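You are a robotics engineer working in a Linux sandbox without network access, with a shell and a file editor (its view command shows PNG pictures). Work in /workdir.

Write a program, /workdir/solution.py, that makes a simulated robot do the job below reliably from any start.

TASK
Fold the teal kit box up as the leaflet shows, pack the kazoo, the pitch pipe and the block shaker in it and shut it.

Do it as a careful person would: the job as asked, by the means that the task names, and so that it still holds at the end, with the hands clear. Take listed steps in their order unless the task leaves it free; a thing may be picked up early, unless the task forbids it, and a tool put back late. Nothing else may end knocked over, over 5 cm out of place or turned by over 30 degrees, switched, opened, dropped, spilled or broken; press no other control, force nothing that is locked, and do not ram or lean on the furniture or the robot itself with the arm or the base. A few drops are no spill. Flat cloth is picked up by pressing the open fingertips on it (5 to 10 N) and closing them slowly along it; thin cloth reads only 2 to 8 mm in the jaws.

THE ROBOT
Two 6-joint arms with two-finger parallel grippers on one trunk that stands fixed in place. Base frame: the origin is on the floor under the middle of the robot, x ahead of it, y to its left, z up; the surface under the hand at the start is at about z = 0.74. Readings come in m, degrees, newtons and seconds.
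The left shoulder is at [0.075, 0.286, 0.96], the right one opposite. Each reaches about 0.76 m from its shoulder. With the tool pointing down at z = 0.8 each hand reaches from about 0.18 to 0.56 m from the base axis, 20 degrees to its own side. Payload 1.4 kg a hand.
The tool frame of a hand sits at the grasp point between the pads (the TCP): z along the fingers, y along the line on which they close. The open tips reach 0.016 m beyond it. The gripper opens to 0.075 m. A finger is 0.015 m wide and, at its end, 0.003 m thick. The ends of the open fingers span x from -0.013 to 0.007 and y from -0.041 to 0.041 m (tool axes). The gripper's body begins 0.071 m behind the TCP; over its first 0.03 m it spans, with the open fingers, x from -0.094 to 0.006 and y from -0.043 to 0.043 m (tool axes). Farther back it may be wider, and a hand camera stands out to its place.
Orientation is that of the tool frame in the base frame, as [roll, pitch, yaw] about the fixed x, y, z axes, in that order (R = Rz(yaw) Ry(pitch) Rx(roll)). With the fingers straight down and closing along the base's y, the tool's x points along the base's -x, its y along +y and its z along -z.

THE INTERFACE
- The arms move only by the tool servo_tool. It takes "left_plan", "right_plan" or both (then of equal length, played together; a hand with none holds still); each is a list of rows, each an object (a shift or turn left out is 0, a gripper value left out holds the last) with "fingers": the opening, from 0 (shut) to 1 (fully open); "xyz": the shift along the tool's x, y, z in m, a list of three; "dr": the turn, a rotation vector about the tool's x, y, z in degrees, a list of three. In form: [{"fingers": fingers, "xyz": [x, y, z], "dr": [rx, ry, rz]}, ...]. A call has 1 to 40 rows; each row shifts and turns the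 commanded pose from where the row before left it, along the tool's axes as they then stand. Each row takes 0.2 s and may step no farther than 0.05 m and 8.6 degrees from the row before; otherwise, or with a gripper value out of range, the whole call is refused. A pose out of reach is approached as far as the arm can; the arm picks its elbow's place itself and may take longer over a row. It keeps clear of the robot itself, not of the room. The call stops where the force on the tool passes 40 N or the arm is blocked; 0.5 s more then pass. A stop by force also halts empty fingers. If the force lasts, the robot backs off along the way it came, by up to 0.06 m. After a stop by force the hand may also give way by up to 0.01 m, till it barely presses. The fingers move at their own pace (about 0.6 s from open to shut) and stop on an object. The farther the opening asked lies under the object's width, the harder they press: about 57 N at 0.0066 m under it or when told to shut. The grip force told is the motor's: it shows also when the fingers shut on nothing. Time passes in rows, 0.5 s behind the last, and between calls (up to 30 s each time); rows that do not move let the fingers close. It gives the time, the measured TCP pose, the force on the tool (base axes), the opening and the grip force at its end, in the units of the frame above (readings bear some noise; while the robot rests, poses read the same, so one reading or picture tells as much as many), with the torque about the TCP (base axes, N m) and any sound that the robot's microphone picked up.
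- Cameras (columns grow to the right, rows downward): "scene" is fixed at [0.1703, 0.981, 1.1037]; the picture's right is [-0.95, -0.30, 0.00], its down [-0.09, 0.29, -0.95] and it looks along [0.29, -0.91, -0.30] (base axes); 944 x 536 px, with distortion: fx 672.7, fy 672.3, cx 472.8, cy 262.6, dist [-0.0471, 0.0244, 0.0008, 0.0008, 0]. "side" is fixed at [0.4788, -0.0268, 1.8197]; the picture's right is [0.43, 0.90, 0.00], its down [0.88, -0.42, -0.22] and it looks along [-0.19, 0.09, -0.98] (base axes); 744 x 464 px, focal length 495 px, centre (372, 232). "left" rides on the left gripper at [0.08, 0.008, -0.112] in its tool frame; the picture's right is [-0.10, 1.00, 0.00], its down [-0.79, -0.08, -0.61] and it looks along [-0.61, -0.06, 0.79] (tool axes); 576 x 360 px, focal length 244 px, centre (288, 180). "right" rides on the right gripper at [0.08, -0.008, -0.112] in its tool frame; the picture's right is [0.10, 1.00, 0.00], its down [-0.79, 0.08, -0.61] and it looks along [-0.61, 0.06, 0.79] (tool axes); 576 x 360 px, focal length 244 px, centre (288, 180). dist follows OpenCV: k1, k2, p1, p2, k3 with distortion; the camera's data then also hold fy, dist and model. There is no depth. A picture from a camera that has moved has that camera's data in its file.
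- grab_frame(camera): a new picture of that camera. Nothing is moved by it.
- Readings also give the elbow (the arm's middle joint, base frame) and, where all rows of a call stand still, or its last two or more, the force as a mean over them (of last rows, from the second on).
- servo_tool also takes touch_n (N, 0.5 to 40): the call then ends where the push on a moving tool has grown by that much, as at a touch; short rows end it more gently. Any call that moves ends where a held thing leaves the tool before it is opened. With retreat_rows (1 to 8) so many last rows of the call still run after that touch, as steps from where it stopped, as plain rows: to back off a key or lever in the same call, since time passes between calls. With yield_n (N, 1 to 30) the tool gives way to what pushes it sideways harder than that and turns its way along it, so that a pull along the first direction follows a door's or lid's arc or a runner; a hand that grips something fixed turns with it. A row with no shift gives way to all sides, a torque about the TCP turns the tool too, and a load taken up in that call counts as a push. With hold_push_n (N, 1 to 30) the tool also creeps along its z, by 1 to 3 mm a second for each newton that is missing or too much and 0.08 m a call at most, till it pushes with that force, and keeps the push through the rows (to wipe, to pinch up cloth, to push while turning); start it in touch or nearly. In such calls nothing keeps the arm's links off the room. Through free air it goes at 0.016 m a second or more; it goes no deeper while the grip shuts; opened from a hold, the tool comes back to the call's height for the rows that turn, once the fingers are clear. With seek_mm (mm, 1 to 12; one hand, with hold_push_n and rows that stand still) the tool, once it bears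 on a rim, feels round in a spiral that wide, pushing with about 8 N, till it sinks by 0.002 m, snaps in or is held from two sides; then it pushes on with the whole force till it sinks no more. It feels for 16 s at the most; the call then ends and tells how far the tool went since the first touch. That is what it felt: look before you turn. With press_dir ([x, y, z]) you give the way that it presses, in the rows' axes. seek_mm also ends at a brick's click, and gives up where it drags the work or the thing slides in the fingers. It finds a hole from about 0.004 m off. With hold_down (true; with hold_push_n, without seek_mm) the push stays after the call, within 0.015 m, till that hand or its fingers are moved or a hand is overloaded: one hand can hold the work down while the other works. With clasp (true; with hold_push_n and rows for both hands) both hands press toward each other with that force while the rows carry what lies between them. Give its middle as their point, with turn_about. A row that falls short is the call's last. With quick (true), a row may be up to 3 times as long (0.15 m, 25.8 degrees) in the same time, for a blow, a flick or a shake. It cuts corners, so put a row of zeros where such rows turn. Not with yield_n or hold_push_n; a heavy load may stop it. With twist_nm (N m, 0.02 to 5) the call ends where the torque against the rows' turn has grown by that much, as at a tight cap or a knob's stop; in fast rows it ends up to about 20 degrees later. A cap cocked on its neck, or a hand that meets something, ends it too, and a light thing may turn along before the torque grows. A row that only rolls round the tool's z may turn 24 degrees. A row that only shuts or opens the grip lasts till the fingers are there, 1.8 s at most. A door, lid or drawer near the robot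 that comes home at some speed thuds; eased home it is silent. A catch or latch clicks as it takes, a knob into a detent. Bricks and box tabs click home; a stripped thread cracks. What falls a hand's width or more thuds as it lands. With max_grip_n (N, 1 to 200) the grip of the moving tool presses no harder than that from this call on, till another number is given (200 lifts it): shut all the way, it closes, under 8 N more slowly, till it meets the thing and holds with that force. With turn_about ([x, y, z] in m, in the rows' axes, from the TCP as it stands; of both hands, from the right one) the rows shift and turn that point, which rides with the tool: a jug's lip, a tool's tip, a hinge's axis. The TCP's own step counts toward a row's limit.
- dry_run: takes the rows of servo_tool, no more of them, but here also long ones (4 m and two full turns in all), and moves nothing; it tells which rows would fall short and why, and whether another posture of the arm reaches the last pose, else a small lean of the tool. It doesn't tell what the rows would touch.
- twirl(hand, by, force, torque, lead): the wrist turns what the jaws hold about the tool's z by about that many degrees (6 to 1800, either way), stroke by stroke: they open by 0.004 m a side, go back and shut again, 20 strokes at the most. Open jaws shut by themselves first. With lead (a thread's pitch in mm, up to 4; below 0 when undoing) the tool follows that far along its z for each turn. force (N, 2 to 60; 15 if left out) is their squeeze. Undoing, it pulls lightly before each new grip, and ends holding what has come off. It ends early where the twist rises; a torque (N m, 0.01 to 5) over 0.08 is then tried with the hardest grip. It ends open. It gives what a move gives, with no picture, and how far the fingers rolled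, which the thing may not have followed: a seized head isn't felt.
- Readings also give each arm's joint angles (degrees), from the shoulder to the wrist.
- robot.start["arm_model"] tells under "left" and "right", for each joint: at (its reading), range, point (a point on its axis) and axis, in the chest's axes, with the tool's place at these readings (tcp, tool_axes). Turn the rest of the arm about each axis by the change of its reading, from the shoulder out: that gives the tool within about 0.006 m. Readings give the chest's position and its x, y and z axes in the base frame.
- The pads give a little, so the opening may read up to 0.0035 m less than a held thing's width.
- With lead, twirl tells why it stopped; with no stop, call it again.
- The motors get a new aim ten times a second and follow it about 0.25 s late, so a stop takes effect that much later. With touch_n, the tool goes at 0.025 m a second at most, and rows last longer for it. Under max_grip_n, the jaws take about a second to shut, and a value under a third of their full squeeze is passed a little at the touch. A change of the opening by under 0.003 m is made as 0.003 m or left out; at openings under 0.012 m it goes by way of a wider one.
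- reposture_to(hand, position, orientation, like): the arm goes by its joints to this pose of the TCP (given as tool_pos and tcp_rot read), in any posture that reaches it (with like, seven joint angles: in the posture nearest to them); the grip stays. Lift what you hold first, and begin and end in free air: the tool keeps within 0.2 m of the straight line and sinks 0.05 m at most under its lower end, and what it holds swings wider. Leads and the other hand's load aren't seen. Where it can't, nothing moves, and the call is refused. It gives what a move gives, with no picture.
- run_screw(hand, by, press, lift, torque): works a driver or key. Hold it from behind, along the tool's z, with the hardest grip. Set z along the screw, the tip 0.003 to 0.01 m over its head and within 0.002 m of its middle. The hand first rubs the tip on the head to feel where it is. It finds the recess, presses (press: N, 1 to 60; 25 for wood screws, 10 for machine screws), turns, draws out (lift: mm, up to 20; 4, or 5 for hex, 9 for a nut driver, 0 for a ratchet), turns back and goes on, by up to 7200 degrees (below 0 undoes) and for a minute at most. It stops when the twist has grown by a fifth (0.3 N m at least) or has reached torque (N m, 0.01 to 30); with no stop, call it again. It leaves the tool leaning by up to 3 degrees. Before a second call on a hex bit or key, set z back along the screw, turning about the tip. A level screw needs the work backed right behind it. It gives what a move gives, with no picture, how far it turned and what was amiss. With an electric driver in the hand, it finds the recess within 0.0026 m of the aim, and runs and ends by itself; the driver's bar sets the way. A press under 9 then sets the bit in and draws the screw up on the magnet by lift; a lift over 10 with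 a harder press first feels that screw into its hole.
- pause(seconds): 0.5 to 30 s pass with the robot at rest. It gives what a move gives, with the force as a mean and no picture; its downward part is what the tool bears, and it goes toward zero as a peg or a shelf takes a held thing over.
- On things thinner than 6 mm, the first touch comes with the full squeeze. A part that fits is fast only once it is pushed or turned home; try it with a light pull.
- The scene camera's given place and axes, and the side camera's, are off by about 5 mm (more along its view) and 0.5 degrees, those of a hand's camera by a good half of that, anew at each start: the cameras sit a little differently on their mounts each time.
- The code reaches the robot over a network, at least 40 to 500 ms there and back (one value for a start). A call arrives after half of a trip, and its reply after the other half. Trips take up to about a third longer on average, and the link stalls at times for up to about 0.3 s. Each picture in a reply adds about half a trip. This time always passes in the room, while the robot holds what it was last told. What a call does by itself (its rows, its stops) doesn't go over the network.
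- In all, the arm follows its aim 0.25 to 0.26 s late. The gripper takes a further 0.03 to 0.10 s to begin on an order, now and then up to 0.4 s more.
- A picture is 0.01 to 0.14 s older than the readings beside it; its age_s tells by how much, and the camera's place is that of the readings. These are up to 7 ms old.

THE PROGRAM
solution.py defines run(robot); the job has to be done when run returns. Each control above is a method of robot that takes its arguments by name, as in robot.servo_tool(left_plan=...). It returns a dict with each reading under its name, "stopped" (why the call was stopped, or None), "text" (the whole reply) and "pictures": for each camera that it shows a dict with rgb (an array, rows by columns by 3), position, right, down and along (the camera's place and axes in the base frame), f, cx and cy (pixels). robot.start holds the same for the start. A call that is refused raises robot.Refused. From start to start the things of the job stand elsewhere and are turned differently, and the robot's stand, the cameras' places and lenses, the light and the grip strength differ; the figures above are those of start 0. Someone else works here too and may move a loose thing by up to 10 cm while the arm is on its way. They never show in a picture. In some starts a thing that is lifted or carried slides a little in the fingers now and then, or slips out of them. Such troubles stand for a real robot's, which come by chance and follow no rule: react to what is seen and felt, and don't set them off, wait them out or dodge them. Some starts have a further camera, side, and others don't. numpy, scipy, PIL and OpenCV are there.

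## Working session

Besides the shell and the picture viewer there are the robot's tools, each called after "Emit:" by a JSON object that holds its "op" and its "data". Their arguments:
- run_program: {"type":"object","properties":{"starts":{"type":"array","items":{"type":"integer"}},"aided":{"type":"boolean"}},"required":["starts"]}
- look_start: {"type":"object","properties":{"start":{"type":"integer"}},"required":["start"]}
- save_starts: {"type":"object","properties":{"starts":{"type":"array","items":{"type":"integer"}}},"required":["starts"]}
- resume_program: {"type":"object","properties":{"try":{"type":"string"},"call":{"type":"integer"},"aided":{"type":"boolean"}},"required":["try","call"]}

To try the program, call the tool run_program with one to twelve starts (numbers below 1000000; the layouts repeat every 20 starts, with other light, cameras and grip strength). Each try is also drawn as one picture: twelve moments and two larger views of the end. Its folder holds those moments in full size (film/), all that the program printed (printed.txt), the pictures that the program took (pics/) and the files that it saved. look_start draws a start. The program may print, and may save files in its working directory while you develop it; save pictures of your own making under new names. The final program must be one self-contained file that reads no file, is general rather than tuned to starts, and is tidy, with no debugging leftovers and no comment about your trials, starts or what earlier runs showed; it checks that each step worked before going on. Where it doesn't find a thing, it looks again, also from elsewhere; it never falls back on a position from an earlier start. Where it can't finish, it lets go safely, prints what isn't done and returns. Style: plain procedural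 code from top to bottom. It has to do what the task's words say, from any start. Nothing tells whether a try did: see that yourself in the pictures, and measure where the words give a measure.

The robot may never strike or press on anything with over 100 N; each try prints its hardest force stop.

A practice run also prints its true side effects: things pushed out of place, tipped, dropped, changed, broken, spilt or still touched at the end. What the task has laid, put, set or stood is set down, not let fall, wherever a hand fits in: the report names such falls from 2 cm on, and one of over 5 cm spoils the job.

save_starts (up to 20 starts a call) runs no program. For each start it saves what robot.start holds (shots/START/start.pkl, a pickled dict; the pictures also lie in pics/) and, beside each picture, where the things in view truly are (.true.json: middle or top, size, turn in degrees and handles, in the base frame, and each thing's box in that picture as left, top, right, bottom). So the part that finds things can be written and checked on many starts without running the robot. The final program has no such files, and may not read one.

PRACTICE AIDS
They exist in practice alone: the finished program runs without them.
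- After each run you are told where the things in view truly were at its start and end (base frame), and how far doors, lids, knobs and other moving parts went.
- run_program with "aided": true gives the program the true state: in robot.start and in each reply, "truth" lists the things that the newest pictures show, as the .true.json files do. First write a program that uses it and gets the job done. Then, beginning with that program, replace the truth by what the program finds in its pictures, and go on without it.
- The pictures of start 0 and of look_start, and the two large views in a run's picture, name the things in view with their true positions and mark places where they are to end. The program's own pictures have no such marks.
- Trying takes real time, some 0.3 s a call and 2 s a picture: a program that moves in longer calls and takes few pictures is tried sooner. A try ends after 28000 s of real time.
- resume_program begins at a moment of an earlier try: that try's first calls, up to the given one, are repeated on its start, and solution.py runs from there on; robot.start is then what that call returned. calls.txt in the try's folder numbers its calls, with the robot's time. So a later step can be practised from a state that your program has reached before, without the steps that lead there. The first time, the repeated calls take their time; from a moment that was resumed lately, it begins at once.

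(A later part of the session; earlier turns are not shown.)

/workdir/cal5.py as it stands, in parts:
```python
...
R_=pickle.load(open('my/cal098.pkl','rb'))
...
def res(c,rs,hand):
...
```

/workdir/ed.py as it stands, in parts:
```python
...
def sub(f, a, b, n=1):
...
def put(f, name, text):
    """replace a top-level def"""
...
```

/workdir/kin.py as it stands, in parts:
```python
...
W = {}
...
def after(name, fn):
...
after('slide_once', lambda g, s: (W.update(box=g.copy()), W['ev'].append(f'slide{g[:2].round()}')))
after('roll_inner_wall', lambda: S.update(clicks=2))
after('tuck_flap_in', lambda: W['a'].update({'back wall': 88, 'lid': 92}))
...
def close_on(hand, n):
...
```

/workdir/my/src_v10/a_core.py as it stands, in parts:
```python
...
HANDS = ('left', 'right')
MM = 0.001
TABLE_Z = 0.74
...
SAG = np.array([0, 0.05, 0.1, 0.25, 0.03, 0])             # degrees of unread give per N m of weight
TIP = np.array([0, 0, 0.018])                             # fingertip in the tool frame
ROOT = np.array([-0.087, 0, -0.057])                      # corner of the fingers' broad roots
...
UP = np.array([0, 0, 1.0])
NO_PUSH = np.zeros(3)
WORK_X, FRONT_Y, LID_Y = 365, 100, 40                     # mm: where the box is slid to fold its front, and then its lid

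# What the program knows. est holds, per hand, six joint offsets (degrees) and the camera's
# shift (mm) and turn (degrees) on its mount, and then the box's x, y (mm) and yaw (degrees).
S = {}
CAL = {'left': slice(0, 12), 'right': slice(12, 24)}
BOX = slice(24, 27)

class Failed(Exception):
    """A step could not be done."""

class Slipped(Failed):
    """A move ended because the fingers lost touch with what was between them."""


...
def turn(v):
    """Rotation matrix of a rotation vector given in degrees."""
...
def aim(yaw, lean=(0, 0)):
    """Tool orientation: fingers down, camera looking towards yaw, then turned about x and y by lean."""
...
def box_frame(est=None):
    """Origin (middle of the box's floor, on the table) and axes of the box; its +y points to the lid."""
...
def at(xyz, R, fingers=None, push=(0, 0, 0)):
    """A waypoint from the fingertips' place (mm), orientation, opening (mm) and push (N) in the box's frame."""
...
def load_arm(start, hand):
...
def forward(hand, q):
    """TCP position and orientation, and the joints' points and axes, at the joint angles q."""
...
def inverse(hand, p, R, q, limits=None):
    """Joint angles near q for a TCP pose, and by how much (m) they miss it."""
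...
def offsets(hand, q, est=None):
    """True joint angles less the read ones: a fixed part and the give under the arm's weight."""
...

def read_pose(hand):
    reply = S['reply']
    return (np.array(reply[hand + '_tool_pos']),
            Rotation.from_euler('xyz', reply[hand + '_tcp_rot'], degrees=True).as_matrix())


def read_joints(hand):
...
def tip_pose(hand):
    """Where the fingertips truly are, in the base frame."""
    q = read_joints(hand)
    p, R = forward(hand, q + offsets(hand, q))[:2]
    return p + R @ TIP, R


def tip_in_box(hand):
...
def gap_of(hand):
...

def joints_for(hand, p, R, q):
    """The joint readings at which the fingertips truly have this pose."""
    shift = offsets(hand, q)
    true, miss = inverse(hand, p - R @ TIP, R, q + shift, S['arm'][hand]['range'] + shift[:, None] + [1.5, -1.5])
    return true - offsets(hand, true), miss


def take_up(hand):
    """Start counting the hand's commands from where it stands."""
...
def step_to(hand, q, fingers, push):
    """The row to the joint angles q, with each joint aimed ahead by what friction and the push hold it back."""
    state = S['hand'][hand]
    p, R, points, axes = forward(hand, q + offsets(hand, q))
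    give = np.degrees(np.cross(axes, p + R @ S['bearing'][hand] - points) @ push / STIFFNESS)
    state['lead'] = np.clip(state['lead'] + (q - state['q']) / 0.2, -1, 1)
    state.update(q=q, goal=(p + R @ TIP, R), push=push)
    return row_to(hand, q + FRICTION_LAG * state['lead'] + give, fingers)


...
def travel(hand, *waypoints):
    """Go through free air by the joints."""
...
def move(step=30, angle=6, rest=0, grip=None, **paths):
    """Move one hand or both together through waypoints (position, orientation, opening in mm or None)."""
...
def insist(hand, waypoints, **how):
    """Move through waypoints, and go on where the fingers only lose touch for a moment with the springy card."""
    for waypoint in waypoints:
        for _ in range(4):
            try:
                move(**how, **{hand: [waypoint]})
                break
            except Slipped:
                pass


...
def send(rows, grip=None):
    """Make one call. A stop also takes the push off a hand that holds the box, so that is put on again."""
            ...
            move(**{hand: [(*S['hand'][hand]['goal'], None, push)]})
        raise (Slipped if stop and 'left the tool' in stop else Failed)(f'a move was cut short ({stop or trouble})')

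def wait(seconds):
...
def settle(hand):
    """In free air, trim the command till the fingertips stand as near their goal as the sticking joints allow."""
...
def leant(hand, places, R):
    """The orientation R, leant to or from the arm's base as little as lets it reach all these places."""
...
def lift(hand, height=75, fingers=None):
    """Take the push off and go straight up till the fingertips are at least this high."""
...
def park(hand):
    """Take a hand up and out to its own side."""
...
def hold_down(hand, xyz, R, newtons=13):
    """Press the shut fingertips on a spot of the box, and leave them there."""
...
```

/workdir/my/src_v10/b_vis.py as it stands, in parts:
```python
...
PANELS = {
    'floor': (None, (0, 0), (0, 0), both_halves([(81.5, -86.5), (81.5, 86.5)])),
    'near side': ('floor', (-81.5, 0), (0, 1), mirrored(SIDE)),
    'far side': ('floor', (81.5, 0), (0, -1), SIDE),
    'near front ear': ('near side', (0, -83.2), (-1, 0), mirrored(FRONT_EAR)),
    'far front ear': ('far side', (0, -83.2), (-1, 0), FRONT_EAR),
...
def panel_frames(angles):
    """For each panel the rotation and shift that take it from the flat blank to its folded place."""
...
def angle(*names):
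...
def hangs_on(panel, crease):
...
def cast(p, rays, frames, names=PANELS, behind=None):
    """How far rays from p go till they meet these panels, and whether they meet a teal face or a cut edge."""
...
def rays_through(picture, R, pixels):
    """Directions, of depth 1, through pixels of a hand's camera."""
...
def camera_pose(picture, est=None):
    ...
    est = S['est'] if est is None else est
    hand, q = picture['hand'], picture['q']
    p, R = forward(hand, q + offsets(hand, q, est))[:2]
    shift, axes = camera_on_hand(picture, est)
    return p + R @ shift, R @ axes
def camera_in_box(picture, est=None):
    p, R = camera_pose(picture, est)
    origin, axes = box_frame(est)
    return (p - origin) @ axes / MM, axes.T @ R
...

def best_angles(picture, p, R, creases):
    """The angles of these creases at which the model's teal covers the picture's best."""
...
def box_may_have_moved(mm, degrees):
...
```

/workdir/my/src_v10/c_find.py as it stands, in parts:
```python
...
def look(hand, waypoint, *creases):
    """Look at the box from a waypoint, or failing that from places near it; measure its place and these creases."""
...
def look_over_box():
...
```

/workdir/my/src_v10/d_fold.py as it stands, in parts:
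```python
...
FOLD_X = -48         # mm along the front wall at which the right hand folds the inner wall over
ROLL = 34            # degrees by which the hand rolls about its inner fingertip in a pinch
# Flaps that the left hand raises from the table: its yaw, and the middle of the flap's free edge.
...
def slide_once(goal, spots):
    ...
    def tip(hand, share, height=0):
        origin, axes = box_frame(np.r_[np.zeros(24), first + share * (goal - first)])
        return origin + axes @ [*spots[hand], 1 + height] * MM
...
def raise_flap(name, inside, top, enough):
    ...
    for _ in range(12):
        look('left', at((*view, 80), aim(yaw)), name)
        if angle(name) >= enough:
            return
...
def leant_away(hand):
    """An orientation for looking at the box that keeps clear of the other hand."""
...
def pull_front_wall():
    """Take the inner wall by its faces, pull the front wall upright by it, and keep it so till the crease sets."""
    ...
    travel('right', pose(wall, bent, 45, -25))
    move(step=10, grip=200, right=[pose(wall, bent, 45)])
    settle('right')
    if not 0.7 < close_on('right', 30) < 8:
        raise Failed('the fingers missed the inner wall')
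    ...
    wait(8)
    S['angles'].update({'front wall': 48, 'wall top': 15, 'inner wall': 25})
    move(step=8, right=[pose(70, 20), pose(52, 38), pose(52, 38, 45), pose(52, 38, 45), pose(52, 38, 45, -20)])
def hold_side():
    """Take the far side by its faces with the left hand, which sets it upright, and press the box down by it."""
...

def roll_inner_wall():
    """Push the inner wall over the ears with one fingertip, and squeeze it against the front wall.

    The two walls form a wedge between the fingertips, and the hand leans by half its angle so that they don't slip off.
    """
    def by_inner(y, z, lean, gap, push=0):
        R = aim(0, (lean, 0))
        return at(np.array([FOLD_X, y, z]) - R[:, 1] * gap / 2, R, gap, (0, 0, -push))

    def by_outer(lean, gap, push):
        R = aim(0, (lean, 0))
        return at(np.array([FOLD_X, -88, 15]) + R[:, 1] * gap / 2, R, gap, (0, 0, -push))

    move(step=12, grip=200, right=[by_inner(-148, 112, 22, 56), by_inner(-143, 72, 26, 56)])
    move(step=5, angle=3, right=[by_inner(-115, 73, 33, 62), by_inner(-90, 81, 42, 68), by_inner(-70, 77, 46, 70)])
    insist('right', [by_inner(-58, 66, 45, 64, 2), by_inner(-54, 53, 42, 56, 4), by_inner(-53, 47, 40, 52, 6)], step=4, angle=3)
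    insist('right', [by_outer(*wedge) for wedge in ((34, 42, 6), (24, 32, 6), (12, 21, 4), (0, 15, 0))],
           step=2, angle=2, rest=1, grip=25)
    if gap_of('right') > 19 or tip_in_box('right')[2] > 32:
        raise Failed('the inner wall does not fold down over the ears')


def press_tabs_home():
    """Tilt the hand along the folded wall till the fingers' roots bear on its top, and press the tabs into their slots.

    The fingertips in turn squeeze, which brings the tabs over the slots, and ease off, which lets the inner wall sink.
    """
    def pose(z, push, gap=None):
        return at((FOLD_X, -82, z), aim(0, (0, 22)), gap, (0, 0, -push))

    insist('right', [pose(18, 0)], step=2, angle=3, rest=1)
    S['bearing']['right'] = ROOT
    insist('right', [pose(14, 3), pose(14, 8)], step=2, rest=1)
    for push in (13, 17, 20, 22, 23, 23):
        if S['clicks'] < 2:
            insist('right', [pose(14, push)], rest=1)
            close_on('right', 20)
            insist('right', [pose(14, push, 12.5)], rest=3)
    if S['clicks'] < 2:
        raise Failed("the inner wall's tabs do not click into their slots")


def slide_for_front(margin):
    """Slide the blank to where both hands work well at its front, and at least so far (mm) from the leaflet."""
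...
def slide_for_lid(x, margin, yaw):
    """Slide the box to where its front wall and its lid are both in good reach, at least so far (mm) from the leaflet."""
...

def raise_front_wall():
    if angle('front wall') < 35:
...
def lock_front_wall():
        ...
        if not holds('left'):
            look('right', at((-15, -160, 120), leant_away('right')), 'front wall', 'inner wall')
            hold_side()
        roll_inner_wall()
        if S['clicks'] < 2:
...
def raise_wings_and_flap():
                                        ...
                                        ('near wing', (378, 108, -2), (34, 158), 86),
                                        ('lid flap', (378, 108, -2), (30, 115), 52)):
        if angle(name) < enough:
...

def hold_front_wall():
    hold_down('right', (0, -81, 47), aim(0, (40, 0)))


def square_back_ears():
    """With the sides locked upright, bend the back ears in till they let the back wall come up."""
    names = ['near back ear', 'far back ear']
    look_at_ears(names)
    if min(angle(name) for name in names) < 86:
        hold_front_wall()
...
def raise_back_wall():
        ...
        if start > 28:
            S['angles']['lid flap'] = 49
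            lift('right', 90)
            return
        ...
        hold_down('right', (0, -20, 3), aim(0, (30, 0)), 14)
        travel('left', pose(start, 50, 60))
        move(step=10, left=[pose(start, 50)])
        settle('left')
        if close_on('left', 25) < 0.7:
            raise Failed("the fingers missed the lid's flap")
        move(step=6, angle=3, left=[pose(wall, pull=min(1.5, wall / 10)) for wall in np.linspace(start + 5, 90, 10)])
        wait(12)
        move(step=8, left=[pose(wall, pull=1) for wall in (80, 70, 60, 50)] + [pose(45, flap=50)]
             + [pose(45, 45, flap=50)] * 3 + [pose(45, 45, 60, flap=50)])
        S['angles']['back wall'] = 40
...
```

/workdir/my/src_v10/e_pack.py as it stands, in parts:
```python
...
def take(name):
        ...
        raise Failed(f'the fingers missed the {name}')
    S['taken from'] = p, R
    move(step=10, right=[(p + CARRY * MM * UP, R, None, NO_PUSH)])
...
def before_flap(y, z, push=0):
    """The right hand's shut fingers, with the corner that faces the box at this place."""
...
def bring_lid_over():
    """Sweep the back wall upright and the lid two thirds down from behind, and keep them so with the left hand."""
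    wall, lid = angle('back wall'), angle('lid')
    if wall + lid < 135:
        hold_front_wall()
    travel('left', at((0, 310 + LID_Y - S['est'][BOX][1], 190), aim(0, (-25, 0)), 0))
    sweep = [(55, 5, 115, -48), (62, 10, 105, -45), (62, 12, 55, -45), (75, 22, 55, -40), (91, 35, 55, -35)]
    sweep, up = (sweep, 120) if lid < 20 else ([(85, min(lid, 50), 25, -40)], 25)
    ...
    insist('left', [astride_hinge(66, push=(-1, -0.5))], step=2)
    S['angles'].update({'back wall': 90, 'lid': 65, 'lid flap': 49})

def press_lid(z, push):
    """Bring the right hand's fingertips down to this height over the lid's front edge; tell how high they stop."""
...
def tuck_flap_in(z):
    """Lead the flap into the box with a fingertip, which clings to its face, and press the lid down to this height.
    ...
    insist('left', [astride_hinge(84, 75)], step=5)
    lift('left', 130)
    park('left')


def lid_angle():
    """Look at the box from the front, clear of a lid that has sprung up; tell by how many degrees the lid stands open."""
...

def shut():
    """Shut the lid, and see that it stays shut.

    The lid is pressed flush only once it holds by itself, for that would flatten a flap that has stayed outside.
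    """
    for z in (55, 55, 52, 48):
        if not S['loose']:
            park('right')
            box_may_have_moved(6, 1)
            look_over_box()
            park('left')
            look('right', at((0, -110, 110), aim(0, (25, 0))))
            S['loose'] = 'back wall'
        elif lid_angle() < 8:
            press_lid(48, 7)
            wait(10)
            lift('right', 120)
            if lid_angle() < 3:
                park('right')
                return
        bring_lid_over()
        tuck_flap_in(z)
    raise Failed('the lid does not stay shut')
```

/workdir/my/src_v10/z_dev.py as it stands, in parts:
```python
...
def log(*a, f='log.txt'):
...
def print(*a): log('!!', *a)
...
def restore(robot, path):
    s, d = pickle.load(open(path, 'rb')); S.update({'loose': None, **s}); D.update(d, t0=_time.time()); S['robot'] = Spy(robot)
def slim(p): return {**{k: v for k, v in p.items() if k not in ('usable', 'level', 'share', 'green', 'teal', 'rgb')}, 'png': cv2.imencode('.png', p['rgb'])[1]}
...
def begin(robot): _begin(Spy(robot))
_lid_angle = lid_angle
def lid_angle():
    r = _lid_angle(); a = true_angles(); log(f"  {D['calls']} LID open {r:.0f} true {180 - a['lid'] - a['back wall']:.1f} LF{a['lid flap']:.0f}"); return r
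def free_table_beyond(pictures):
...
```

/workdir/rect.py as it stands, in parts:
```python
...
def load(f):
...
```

```bash
cd /workdir && cat > t.py <<'EOF'
exec(open('/workdir/cal5.py').read().split("if __name__")[0])
import collections,re
out=pickle.load(open('my/cal7.pkl','rb')); G=collections.defaultdict(list)
for st,hand,sol,arm in out:
    if st.endswith('14') : continue
    marks=[int(m) for m in re.findall(r'resume \d+ at (\d+)',open(f'runs/{st}/log.txt').read())]
    rs=[r for r in R_ if st+'/' in r['f'] and r['hand']==hand]; S['arm']=arm
    for r,e in zip(rs,res(sol,rs,hand)):
        call=int(r['f'].split('fit_')[1].split('_')[0]); step=sum(call>m for m in marks)
        c=pickle.load(open(r['f'],'rb')); o,B=box_frame(np.r_[np.zeros(24),c['box']]); rel=(r['p']-o)@B/MM
        G[(step,hand[0],' '.join(c['creases']))].append(np.r_[e,rel])
for k in sorted(G):
    a=np.array(G[k]); print(k,len(a),'mean',a[:,:6].mean(0).round(1),'sd',a[:,[0,1,5]].std(0).round(1),'cam',a[:,6:].mean(0).round())
EOF
python3 t.py | sed -E 's/\.( |\])/\1/g; s/  +/ /g'
```

```text
(0, 'l', '') 27 mean [ 0.9 2.4 -0.4 -0.2 0.1 0 ] sd [1.6 1.9 0.4] cam [-59 64 255]
(0, 'r', '') 27 mean [ 0.4 -1.5 0 0.1 0.1 0.1] sd [1.1 1.2 0.3] cam [ -63 -148 244]
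(2, 'l', '') 37 mean [-0.1 0.3 -0.1 0 0 -0.1] sd [0.8 1.3 0.3] cam [-89 79 266]
(2, 'l', 'far side') 39 mean [ 0.4 -3 0 -0 0.1 -0.4] sd [0.7 1.4 0.3] cam [ 86 80 207]
(2, 'l', 'near side') 42 mean [-0 -1.7 0.4 -0.1 0 0 ] sd [0.7 0.9 0.3] cam [-70 80 207]
(3, 'l', '') 9 mean [ 0.3 -0.7 -0.5 0.2 0.1 0.2] sd [0.7 0.8 0.3] cam [-89 75 266]
(3, 'r', 'near front ear far front ear') 9 mean [ 0.4 -0.7 -0.1 0.1 0.1 0.2] sd [1.2 1.2 0.4] cam [ 3 -214 213]
(4, 'l', 'near back ear far back ear') 9 mean [-0.2 1.5 0 -0.2 0 -0.3] sd [0.9 0.7 0.2] cam [ -3 199 223]
(4, 'l', 'near side far side') 9 mean [ 0.7 4 0.3 -0.3 0 0.1] sd [0.7 0.7 0.3] cam [ 8 117 236]
(4, 'r', '') 9 mean [ 0.2 -0.8 0.3 0.1 -0.1 -0.1] sd [1.1 1 0.4] cam [ -79 -149 230]
(5, 'l', '') 23 mean [ 0.1 0.6 -0.1 0 -0 0 ] sd [0.7 0.9 0.4] cam [-91 78 267]
(5, 'l', 'inner wall') 50 mean [-0.6 -2.1 0.6 0 -0 0.5] sd [1.5 1.5 0.4] cam [ -94 -122 207]
(6, 'l', '') 18 mean [-0.8 0.2 0.2 -0 -0 -0.1] sd [1 1.1 0.3] cam [-89 74 266]
(6, 'r', 'inner wall') 9 mean [-0.9 -0.7 0.2 -0 -0 0.2] sd [1.4 1.7 0.3] cam [ -98 -205 228]
(7, 'r', 'front wall inner wall') 3 mean [ 0.3 1 -0.3 -0.1 0 0 ] sd [1.1 0.9 0.3] cam [ -95 -205 244]
(8, 'l', '') 34 mean [ 0.7 -0.9 -0.5 0.1 0.1 0.1] sd [0.6 0.8 0.3] cam [-90 80 267]
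(8, 'l', 'far wing') 31 mean [ 0.2 0.9 0.1 -0 0.1 -0.1] sd [1.3 1.1 0.3] cam [ 81 304 207]
(8, 'l', 'lid flap') 25 mean [-0.8 1.2 -0.4 0.2 0.1 -0.2] sd [0.9 1.5 0.2] cam [-79 283 208]
(8, 'l', 'near wing') 52 mean [-0 2.4 0 0.1 0 -0.1] sd [1.8 0.6 0.4] cam [-63 305 206]
(9, 'l', 'near back ear far back ear') 14 mean [-1 -0.9 -0.2 0.1 0 -0.1] sd [0.6 0.5 0.2] cam [ -7 202 222]
(10, 'l', 'back wall lid flap') 16 mean [-0.2 1.6 -0.9 0.3 0 0 ] sd [0.9 1 0.3] cam [-79 258 282]
(11, 'r', '') 58 mean [-0.4 0.3 0.1 0 0 -0 ] sd [0.8 1.1 0.3] cam [ 9 -131 195]
(12, 'l', '') 8 mean [-0.4 -2 -1 0.1 -0 0.6] sd [0.3 1 0.2] cam [-89 84 267]
(12, 'r', '') 38 mean [ 0.3 1 -0.2 -0.1 -0 -0.1] sd [1.4 1.4 0.6] cam [ -82 -208 233]
```

```bash
cd /workdir
cat > e.py <<'EOF'
exec(open('/workdir/ed.py').read())
# ---- calibration with a base shift
sub(A, '''# What the program knows. est holds, per hand, six joint offsets (degrees) and the camera's
# shift (mm) and turn (degrees) on its mount, and then the box's x, y (mm) and yaw (degrees).''',
'''# What the program knows. est holds, per hand, six joint offsets (degrees), the camera's shift (mm) and
# turn (degrees) on its mount and the shift (mm) of the arm's base, and then the box's x, y (mm) and yaw (degrees).''')
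sub(A, "CAL = {'left': slice(0, 12), 'right': slice(12, 24)}\nBOX = slice(24, 27)", "CAL = {'left': slice(0, 15), 'right': slice(15, 30)}\nBOX = slice(30, 33)")
sub(A, '''class Slipped(Failed):
    """A move ended because the fingers lost touch with what was between them."""''', '''class Stopped(Failed):
    """A move was stopped by a jolt, or because the fingers lost touch with what was between them."""''')
for f in (A, F): sub(f, 'except Slipped', 'except Stopped', 0)
sub(A, "raise (Slipped if stop and 'left the tool' in stop else Failed)", "raise (Stopped if stop else Failed)")
sub(A, '"""Move through waypoints, and go on where the fingers only lose touch for a moment with the springy card."""', '"""Move through waypoints, and go on after the stops that the springy card sets off."""')
put(A, 'box_frame', '''
def box_frame(place=None):
    """Origin (middle of the box's floor, on the table) and axes of the box; its +y points to the lid."""
    x, y, yaw = S['est'][BOX] if place is None else place
    return np.array([x * MM, y * MM, TABLE_Z]), turn([0, 0, yaw])
''')
sub(F, "box_frame(np.r_[np.zeros(24), first + share * (goal - first)])", "box_frame(first + share * (goal - first))")
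sub(A, "def read_pose(hand):", '''def true_forward(hand, q, est=None):
    """Like forward, but where the arm truly stands at the joint readings q."""
    p, R, points, axes = forward(hand, q + offsets(hand, q, est))
    shift = (S['est'] if est is None else est)[CAL[hand]][12:] * MM
    return p + shift, R, points + shift, axes


def read_pose(hand):''')
sub(A, '''    q = read_joints(hand)
    p, R = forward(hand, q + offsets(hand, q))[:2]
    return p + R @ TIP, R''', '''    p, R = true_forward(hand, read_joints(hand))[:2]
    return p + R @ TIP, R''')
put(A, 'joints_for', '''
def joints_for(hand, p, R, q):
    """The joint readings at which the fingertips truly have this pose."""
    tcp, shift = p - R @ TIP - S['est'][CAL[hand]][12:] * MM, offsets(hand, q)
    true, miss = inverse(hand, tcp, R, q + shift, S['arm'][hand]['range'] + shift[:, None] + [1.5, -1.5])
    return true - offsets(hand, true), miss
''')
sub(A, '''    p, R, points, axes = forward(hand, q + offsets(hand, q))
    give''', '''    p, R, points, axes = true_forward(hand, q)
    give''')
put(A, 'begin', '''
def expect_errors(hand):
    """The joints may be off by degrees, but the base is then shifted so that the tool reads about true in front of it."""
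    arm = S['arm'][hand]
    q = inverse(hand, np.array([0.4, 0.9 * arm['point'][0][1], 0.85]), aim(0), arm['at'])[0]
    p, _, points, axes = forward(hand, q)
    effect = np.eye(15)
    effect[12:, :6] = -np.radians(np.cross(axes, p - points)).T / MM
    S['est'][CAL[hand]][12:] = effect[12:, :6] @ offsets(hand, q)
    S['cov'][CAL[hand], CAL[hand]] = effect @ np.diag(ERRORS ** 2) @ effect.T


def begin(robot):
    S.update(robot=robot, reply=robot.start, arm={hand: load_arm(robot.start, hand) for hand in HANDS}, hand={},
             bearing=dict.fromkeys(HANDS, TIP), est=np.zeros(33), cov=np.zeros((33, 33)), mounted=[],
             angles={}, landing={}, clicks=0, loose=None, items={}, source=None, again=False)
    for hand in HANDS:
        expect_errors(hand)
        take_up(hand)
    box_may_have_moved(30, 8)
''')
sub(A, "TIP = np.array([0, 0, 0.018]) ", "ERRORS = np.array([1, 1, 1.5, 2.5, 2.2, 3.5, 3, 3, 3, 0.3, 0.3, 0.3, 3, 3, 3])   # usual sizes of an arm's part of est\nTIP = np.array([0, 0, 0.018]) ")
for f in (P, M): sub(f, "S['taken from']", "S['source']", 0)
sub(B, '''    hand, q = picture['hand'], picture['q']
    p, R = forward(hand, q + offsets(hand, q, est))[:2]
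''', '''    p, R = true_forward(picture['hand'], picture['q'], est)[:2]
''')
sub(B, "origin, axes = box_frame(est)", "origin, axes = box_frame(None if est is None else est[BOX])")
sub(M, '''        for _ in range(4):
            try:
                step()''', '''        for attempt in range(4):
            S['again'] = attempt > 0
            try:
                step()''')
# ---- coverage search
put(B, 'best_angles', '''
def best_cover(picture, p, R, creases, candidates, every=1):
    """Of these sets of angles for the creases, the one with which the model's teal covers the picture's best."""
    rows, columns = 2 * np.array(np.nonzero(picture['teal'][::2, ::2]))[:, ::every]
    rays, evidence = rays_through(picture, R, np.c_[columns, rows]), picture['teal'][rows, columns]
    moving = [name for name in PANELS if any(hangs_on(name, crease) for crease in creases)]
    behind = cast(p, rays, panel_frames(S['angles']), set(PANELS) - set(moving))

    def cover(degrees):
        return evidence @ cast(p, rays, panel_frames({**S['angles'], **dict(zip(creases, degrees))}), moving, behind)[1]

    return dict(zip(creases, max(candidates, key=cover)))


def best_angles(picture, p, R, creases):
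    """Search the angles of these creases, coarsely and then finely."""
    step = 3 * len(creases)
    best = best_cover(picture, p, R, creases, product(range(0, 115, step), repeat=len(creases)), len(creases) ** 2)
    return best_cover(picture, p, R, creases, product(*(a + np.arange(-2, 3) * step / 3 for a in best.values())))
''')
# ---- flaps
sub(F, '''        look('left', at((*view, 80), aim(yaw)), name)
        if angle(name) >= enough:''', '''        look('left', at((*view, 80), aim(yaw)), *S['angles'].keys() & [name])
        if S['angles'].setdefault(name, 0) >= enough:''')
sub(F, "(30, 115), 52)", "(30, 115), 60)")
# ---- front wall
sub(F, '''    move(step=10, grip=200, right=[pose(wall, bent, 45)])
    settle('right')
''', '''    move(step=10, grip=200, right=[pose(wall, bent, 36, 14)])
    settle('right')
    move(step=6, right=[pose(wall, bent, 30)])
''')
sub(F, "S['angles'].update({'front wall': 48, 'wall top': 15, 'inner wall': 25})", "S['angles'].update({'front wall': 51, 'wall top': 0, 'inner wall': 34})")
put(F, 'roll_inner_wall', '''
def roll_inner_wall():
    """Push the inner wall over the ears with one fingertip, and squeeze it against the front wall.

    An inner wall that is curled already gives that fingertip no hold, so the other one then pushes the front wall up.
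    The two walls form a wedge between the fingertips, and the hand leans by half its angle so that they don't slip off.
    """
    def by_inner(y, z, lean, gap, push=0):
        R = aim(0, (lean, 0))
        return at(np.array([FOLD_X, y, z]) - R[:, 1] * gap / 2, R, gap, (0, 0, -push))

    def by_outer(lean, gap, push):
        R = aim(0, (lean, 0))
        return at(np.array([FOLD_X, -88, 15]) + R[:, 1] * gap / 2, R, gap, (0, 0, -push))

    if angle('front wall', 'wall top', 'inner wall') < 115:
        path = [(-148, 112, 22, 56), (-143, 72, 26, 56), (-115, 73, 33, 62), (-90, 81, 42, 68), (-70, 77, 46, 70),
                (-58, 66, 45, 64, 2), (-54, 53, 42, 56, 4), (-53, 47, 40, 52, 6)]
    else:
        path = [(-105, 125, 35, 66), (-90, 78, 46, 68), (-62, 78, 46, 68), (-46, 81, 46, 64), (-42, 74, 44, 54),
                (-50, 54, 30, 40, 2), (-53, 45, 26, 41, 5), (-53, 44, 36, 50, 6)]
    path = [by_inner(*waypoint) for waypoint in path]
    move(step=12, grip=200, right=path[:2])
    move(step=5, angle=3, right=path[2:5])
    insist('right', path[5:], step=4, angle=3)
    S['angles']['wall top'] = 20
    insist('right', [by_outer(*wedge) for wedge in ((34, 42, 6), (24, 32, 6), (12, 21, 4), (0, 15, 0))],
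           step=2, angle=2, rest=1, grip=25)
    if gap_of('right') > 19 or tip_in_box('right')[2] > 32:
        raise Failed('the inner wall does not fold down over the ears')
''')
put(F, 'press_tabs_home', '''
def press_tabs_home():
    """Tilt the hand along the folded wall till the fingers' roots bear on its top, and press the tabs into their slots.

    The fingertips in turn squeeze, which brings the tabs over the slots, and ease off, which lets the inner wall sink.
    """
    def pose(z, push, gap=None):
        return at((x, -82, z), aim(0, (0, 22)), gap, (0, 0, -push))

    x = FOLD_X
    insist('right', [pose(18, 0)], step=2, angle=3, rest=1)
    x -= np.clip(tip_in_box('right')[0] - FOLD_X, 0, 15)
    S['bearing']['right'] = ROOT
    insist('right', [pose(14, 3), pose(14, 8)], step=2, rest=1)
    for push in (13, 17, 20, 22, 23, 23, 23):
        if S['clicks'] < 2:
            insist('right', [pose(14, push)], rest=1)
            insist('right', [pose(14, push, close_on('right', 20) + 3.8)], rest=3)
    if S['clicks'] < 2:
        raise Failed("the inner wall's tabs do not click into their slots")
''')
put(F, 'raise_front_wall', '''
def look_at_front():
    """Measure the box's place from the right hand; after a failed attempt, also how the front wall has been left."""
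    look('right', at((-15, -165, 115), leant_away('right')), *(['front wall', 'inner wall'] if S['again'] else []))


def raise_front_wall():
    slide_for_lid(360, 120, 0)
    hold_side()
    look_at_front()
    if angle('front wall') < 35:
        pull_front_wall()
''')
sub(F, '''            look('right', at((-15, -160, 120), leant_away('right')), 'front wall', 'inner wall')
            hold_side()
        roll_inner_wall()''', '''            S['loose'] = 'front wall'
            slide_for_lid(360, 120, 0)
            S['loose'] = None
            hold_side()
        look_at_front()
        roll_inner_wall()''')
put(F, 'hold_front_wall', '''
def hold_front_wall():
    """Press the right hand's fingertips on the narrow top of the locked front wall."""
    y = S['landing'].get('wall top', -79.5)
    hold_down('right', (0, y, 47), aim(0, (40, 0)))
    if tip_in_box('right')[2] < 36:
        S['landing']['wall top'] = y + (2.5 if tip_in_box('right')[1] < -81 else -2.5)
        raise Failed('the fingers missed the top of the front wall')
''')
sub(F, '''        travel('left', pose(start, 50, 60))
        move(step=10, left=[pose(start, 50)])
        settle('left')
''', '''        travel('left', pose(start, 50, 60))
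        move(step=10, left=[pose(start, 36, 24)])
        settle('left')
        move(step=6, left=[pose(start, 22)])
''')
sub(F, "S['angles']['lid flap'] = 49\n", "S['angles']['lid flap'] = FLAP_REST\n")
sub(F, '''[pose(45, flap=50)]
             + [pose(45, 45, flap=50)] * 3 + [pose(45, 45, 60, flap=50)])''', '''[pose(45, flap=FLAP_REST + 3)]
             + [pose(45, 45, depth, flap=FLAP_REST + 3) for depth in (9, 9, 9, 60)])''')
sub(F, "ROLL = 34 ", "FLAP_REST = 53       # degrees at which the lid's flap is left, so that it will press on the front wall\nROLL = 34 ")
# ---- shutting
sub(P, '''    if wall + lid < 135:
        hold_front_wall()
    travel('left', at((0, 310 + LID_Y - S['est'][BOX][1], 190), aim(0, (-25, 0)), 0))
''', '''    if lid < 20:
        park('right')
        look_over_box()
        park('left')
    look('right', at((-10, -135, 110), aim(25, (25, 0))))
    if wall + lid < 135:
        hold_front_wall()
    beyond = np.array([S['est'][BOX][0], LID_Y + 310, 190]) * MM + TABLE_Z * UP
    travel('left', (beyond, leant('left', [beyond], aim(0, (-25, 0))), 0, NO_PUSH))
''')
sub(P, "'lid': 65, 'lid flap': 49})", "'lid': 65, 'lid flap': FLAP_REST})")
sub(P, '''    lift('left', 130)
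    park('left')
''', '''    lift('left', 130)
    park('left')
    wait(8)
    S['angles'].update({'back wall': 88, 'lid': 92, 'lid flap': 88})
''')
put(P, 'lid_angle', '''
def lid_opening():
    """Tell by how many degrees the lid stands open.

    The right hand looks from the front, clear of a lid that has sprung up. A lid that is down is
    then measured from behind, where its front edge shows against the table.
    """
    S['loose'] = 'back wall'
    box_may_have_moved(8, 2)
    picture = look('right', at((0, -135, 150), aim(85, (30, 0))))
    S['angles'].update(best_cover(picture, *camera_in_box(picture), ['back wall', 'lid', 'lid flap'], LID_STATES))
    if angle('lid') > 75:
        S['loose'] = None
        park('right')
        look('left', at((0, 150, 150), aim(-85, (-40, 0))), 'lid')
        park('left')
    return 180 - angle('back wall', 'lid')
''')
put(P, 'shut', '''
def shut():
    """Shut the lid, and see that it stays shut.

    The lid is pressed flush only once it holds by itself, for that would flatten a flap that has stayed outside.
    """
    opening = lid_opening()
    for z in (55, 55, 52, 48):
        if opening > 8:
            bring_lid_over()
            tuck_flap_in(z)
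            opening = lid_opening()
        if opening <= 8:
            travel('right', before_flap(-125, 130))
            press_lid(48, 7)
            wait(10)
            lift('right', 120)
            opening = lid_opening()
            if opening < 3.5:
                return
    raise Failed('the lid does not stay shut')
''')
sub(P, "SLANT = ", "# Angles of the back wall, the lid and its flap at which they come to rest, from wide open to shut.\nLID_STATES = [(38, 0, 50), (45, 22, 50), (48, 52, 50), (68, 54, 50), (84, 56, 50), (85, 68, 50), (88, 82, 70), (88, 92, 88)]\nSLANT = ")
# ---- dev
sub(Z, '''_lid_angle = lid_angle
def lid_angle():
    r = _lid_angle(); a''', '''_lid_opening = lid_opening
def lid_opening():
    r = _lid_opening(); a''')
sub(Z, "S.update({'loose': None, **s});", "S.update({'loose': None, 'source': None, 'again': False, **s});")
EOF
python3 e.py && grep -n "box_frame(\|zeros(2[47])\|leant_away" src/*.py | head -40; cat kin.py | head -70
```

```text
src/a_core.py:61:def box_frame(place=None):
src/a_core.py:69:    origin, axes = box_frame()
src/a_core.py:148:    origin, axes = box_frame()
src/b_vis.py:185:    origin, axes = box_frame(None if est is None else est[BOX])
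src/c_find.py:181:    origin, axes = box_frame()
src/d_fold.py:21:        origin, axes = box_frame(first + share * (goal - first))
src/d_fold.py:88:        closing = box_frame()[1].T @ tip_pose(hand)[1][:, 1]
src/d_fold.py:186:def leant_away(hand):
src/d_fold.py:318:    look('right', at((0, -110, 110), leant_away('right')))
src/d_fold.py:336:    look('right', at((-15, -165, 115), leant_away('right')), *(['front wall', 'inner wall'] if S['again'] else []))
src/e_pack.py:35:    origin, axes = box_frame()
src/e_pack.py:129:    origin, axes = box_frame()
src/z_dev.py:45:                *[f"| {h[0]}{tip_in_box(h)} g{gap_of(h):.1f}/{r[h + '_grasp_force']:.0f} F{(np.array(r[h + '_force']) @ box_frame()[1]).round()}" for h in hs],
src/z_dev.py:48:                ph, crease = 'left', D['pinch']; inward = np.cross([*PANELS[crease][2], 0.0], UP); y = box_frame()[1].T @ tip_pose(ph)[1][:, 1]
src/z_dev.py:68:        o, B = box_frame(); ctr = o + B @ [0, D.get('focus', 0), 0.05]; uv = project(c, c['position'], camera_axes(c), ctr); w = 0.27 * c['f'] / np.linalg.norm(ctr - c['position'])
# kinematic dry run of the whole job on the 20 layouts with perfect sensing
import pickle, sys, glob, json, traceback, numpy as np
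exec(''.join(open(f).read() for f in sorted(glob.glob('/workdir/src/[a-y]*.py'))))
def things(k):
    T = {}
    for f in glob.glob(f'/workdir/shots/{k}/pics/*.true.json'):
        d = json.load(open(f))
        for t in (d if isinstance(d, list) else d['things']): T[t['name']] = t
    return T
W = {}
class Kin:
    class Refused(Exception): pass
    def __init__(s, k): s.start = pickle.load(open(f'/workdir/shots/{k}/start.pkl', 'rb')); s.r = dict(s.start, stopped=None, text='', time=0); s.calls = 0
    def dry_run(s, **k): W['dry'] = W.get('dry', 0) + 1; return {'text': ''}
    def pause(s, seconds): s.r['time'] += seconds; s.calls += 1; return s.r
    def servo_tool(s, max_grip_n=None, **plans):
        s.calls += 1; r = dict(s.r)
        for key, rows in plans.items():
            h = key[:-5]; p = np.array(r[h + '_tool_pos']); R = Rotation.from_euler('xyz', r[h + '_tcp_rot'], degrees=True).as_matrix()
            for row in rows:
                if np.linalg.norm(row.get('xyz', 0)) > 0.05 or np.linalg.norm(row.get('dr', 0)) > 8.6: raise s.Refused(str(row))
                p = p + R @ row.get('xyz', [0, 0, 0]); R = R @ turn(row.get('dr', [0, 0, 0]))
                if 'fingers' in row: r[h + '_finger_gap'] = row['fingers'] * 0.075
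            r[h + '_tool_pos'] = p; r[h + '_tcp_rot'] = Rotation.from_matrix(R).as_euler('xyz', degrees=True); r[h + '_joint angles'] = np.insert(S['hand'][h]['q'], 2, 0)
            W['minr'] = min(W.get('minr', 9), p[0])
        r['time'] += 0.2 * len(rows) + 0.9; s.r = r; return r
FRICTION_LAG = FRICTION_LAG * 0; STIFFNESS = STIFFNESS * 100
def grab(hand): return None
def learn_mount(p): return True
def prepared(p, h=None): return p
def find_box(p): return True
def fit_box(p, creases=()):
    S['est'][BOX] = W['box']; S['angles'].update({c: W['a'].get(c, 0) for c in creases}); return True
def free_table_beyond(p):
    o, A = box_frame(); return (o / MM + RIM @ A.T)[:, 0].max() + W['gap']
def bare_table(p, c, half, step): return np.ones((2 * half // step + 1,) * 2, np.float32)
def spot_item(name, p, centre, half, step):
    v = S['items'].get(name); v = W['items'][name] if v is None else v
    return v if np.abs(v[:2] - centre).max() < half else None
def after(name, fn):
    f = globals()[name]
    def g(*a): r = f(*a); fn(*a); return r
    globals()[name] = g
def bump(c): W['a'][c] = {0: 30, 30: 76 if c != 'lid flap' else 65}.get(W['a'].get(c, 0), 92)
after('pinch', lambda n, *a: bump(n))
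after('sweep_ear', lambda n, p: W['a'].update({n: 92 if W['a'].get(n) else 80}))
after('slide_once', lambda g, s: (W.update(box=g.copy()), W['ev'].append(f'slide{g[:2].round()}')))
after('roll_inner_wall', lambda: S.update(clicks=2))
after('tuck_flap_in', lambda: W['a'].update({'back wall': 88, 'lid': 92}))
after('set_aside', lambda n: W['ev'].append(f"aside {n[:4]}{S['items'][n].round()}"))
after('hover_over', lambda n: W.update(w=ITEMS[n][1]))
def close_on(hand, n):
    if n == 25: W['a']['back wall'] = 40
    g = W['w'] if n == 18 else 2.5; send({hand: [{'fingers': g / 75}]}); return g
_tipped = tipped
def tipped(h, w):
    Q = _tipped(h, w); a = turn_of(Q)[1]
    if abs(a) > 1: W['ev'].append(f'tip{a:.0f}')
    return Q
def print(*a): W['ev'].append(' '.join(map(str, a)))
import builtins
for k in map(int, sys.argv[2:] or range(20)):
    T = things(k); b = T['teal kit box']; W.clear()
    W.update(box=np.array([b['centre'][0] * 1000, b['centre'][1] * 1000, b['yaw']]), a={}, ev=[], gap=float(sys.argv[1]),
             items={n: np.array([T[n]['centre'][0] * 1000, T[n]['centre'][1] * 1000, T[n]['yaw'] % 180]) if n in T else np.array([400, -330., 0]) for n in ITEMS})
    r = Kin(k); _b = begin
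    def begin(robot, _b=_b): _b(robot); S['est'][BOX] = W['box']
    try: run(r)
    except Exception: builtins.print(traceback.format_exc()[-700:])
    begin = _b
```

```bash
cd /workdir && cat > e.py <<'EOF'
exec(open('/workdir/ed.py').read())
put(F, 'leant_away', '')
sub(F, "leant_away('right')", "aim(0, (15, 0))", 0)
sub(F, '''            S['loose'] = 'front wall'
            slide_for_lid(360, 120, 0)
            S['loose'] = None
''', '''            slide_for_lid(360, 120, 0)
''')
sub(F, "    S['angles']['wall top'] = 20\n", "    S['angles'].update({'wall top': 20, 'inner wall': 80})\n")
sub(P, "    opening = lid_opening()\n    for z in", "    opening = lid_opening() if S['loose'] else 180 - angle('back wall')\n    for z in")
sub(P, "    beyond = np.array(", "    S['loose'] = 'back wall'\n    beyond = np.array(")
sub(P, '''        park('right')
        look_over_box()
        park('left')
    look('right', at((-10''', '''        park('right')
        box_may_have_moved(6, 1)
        look_over_box()
        park('left')
    look('right', at((-10''')
K='/workdir/kin.py'
sub(K, "after('tuck_flap_in', lambda: W['a'].update({'back wall': 88, 'lid': 92}))", "after('tuck_flap_in', lambda z: W['a'].update({'back wall': 88, 'lid': 92}))\ndef camera_in_box(p): return 0, 0\ndef best_cover(p, a, b, cr, c): return {k: W['a'].get(k, 0) for k in cr}")
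sub(K, "W['a'].get(c, 0), 92)", "W['a'].get(c, 0), 92)", 1)
EOF
python3 e.py; tail -5 kin.py; time python3 kin.py 40 1 6 14 | cut -c1-400
```

```text
    def begin(robot, _b=_b): _b(robot); S['est'][BOX] = W['box']
    try: run(r)
    except Exception: builtins.print(traceback.format_exc()[-700:])
    begin = _b
    builtins.print(k, r.calls, f"{r.r['time']:.0f}s x>{W['minr']:.3f} dry{W.get('dry', 0)}", '; '.join(W['ev']).replace('The box is folded, packed and shut.', 'OK'))
1 451 1618s x>0.225 dry118 slide[317. 100.]; slide[341. 100.]; slide[334. 100.]; slide[349.  40.]; slide[329.  40.]; slide[361.  40.]; aside kazo[ 370. -210.   17.]; OK
6 438 1567s x>0.249 dry46 aside kazo[ 370. -210.   11.]; slide[365. 100.]; slide[360.  40.]; slide[378.  40.]; aside bloc[ 370. -210.  -30.]; OK
14 425 1527s x>0.249 dry46 aside pitc[ 370. -235.    4.]; slide[365. 100.]; slide[360.  40.]; slide[378.  40.]; OK
real	0m18.591s
user	0m18.160s
sys	0m0.093s
```

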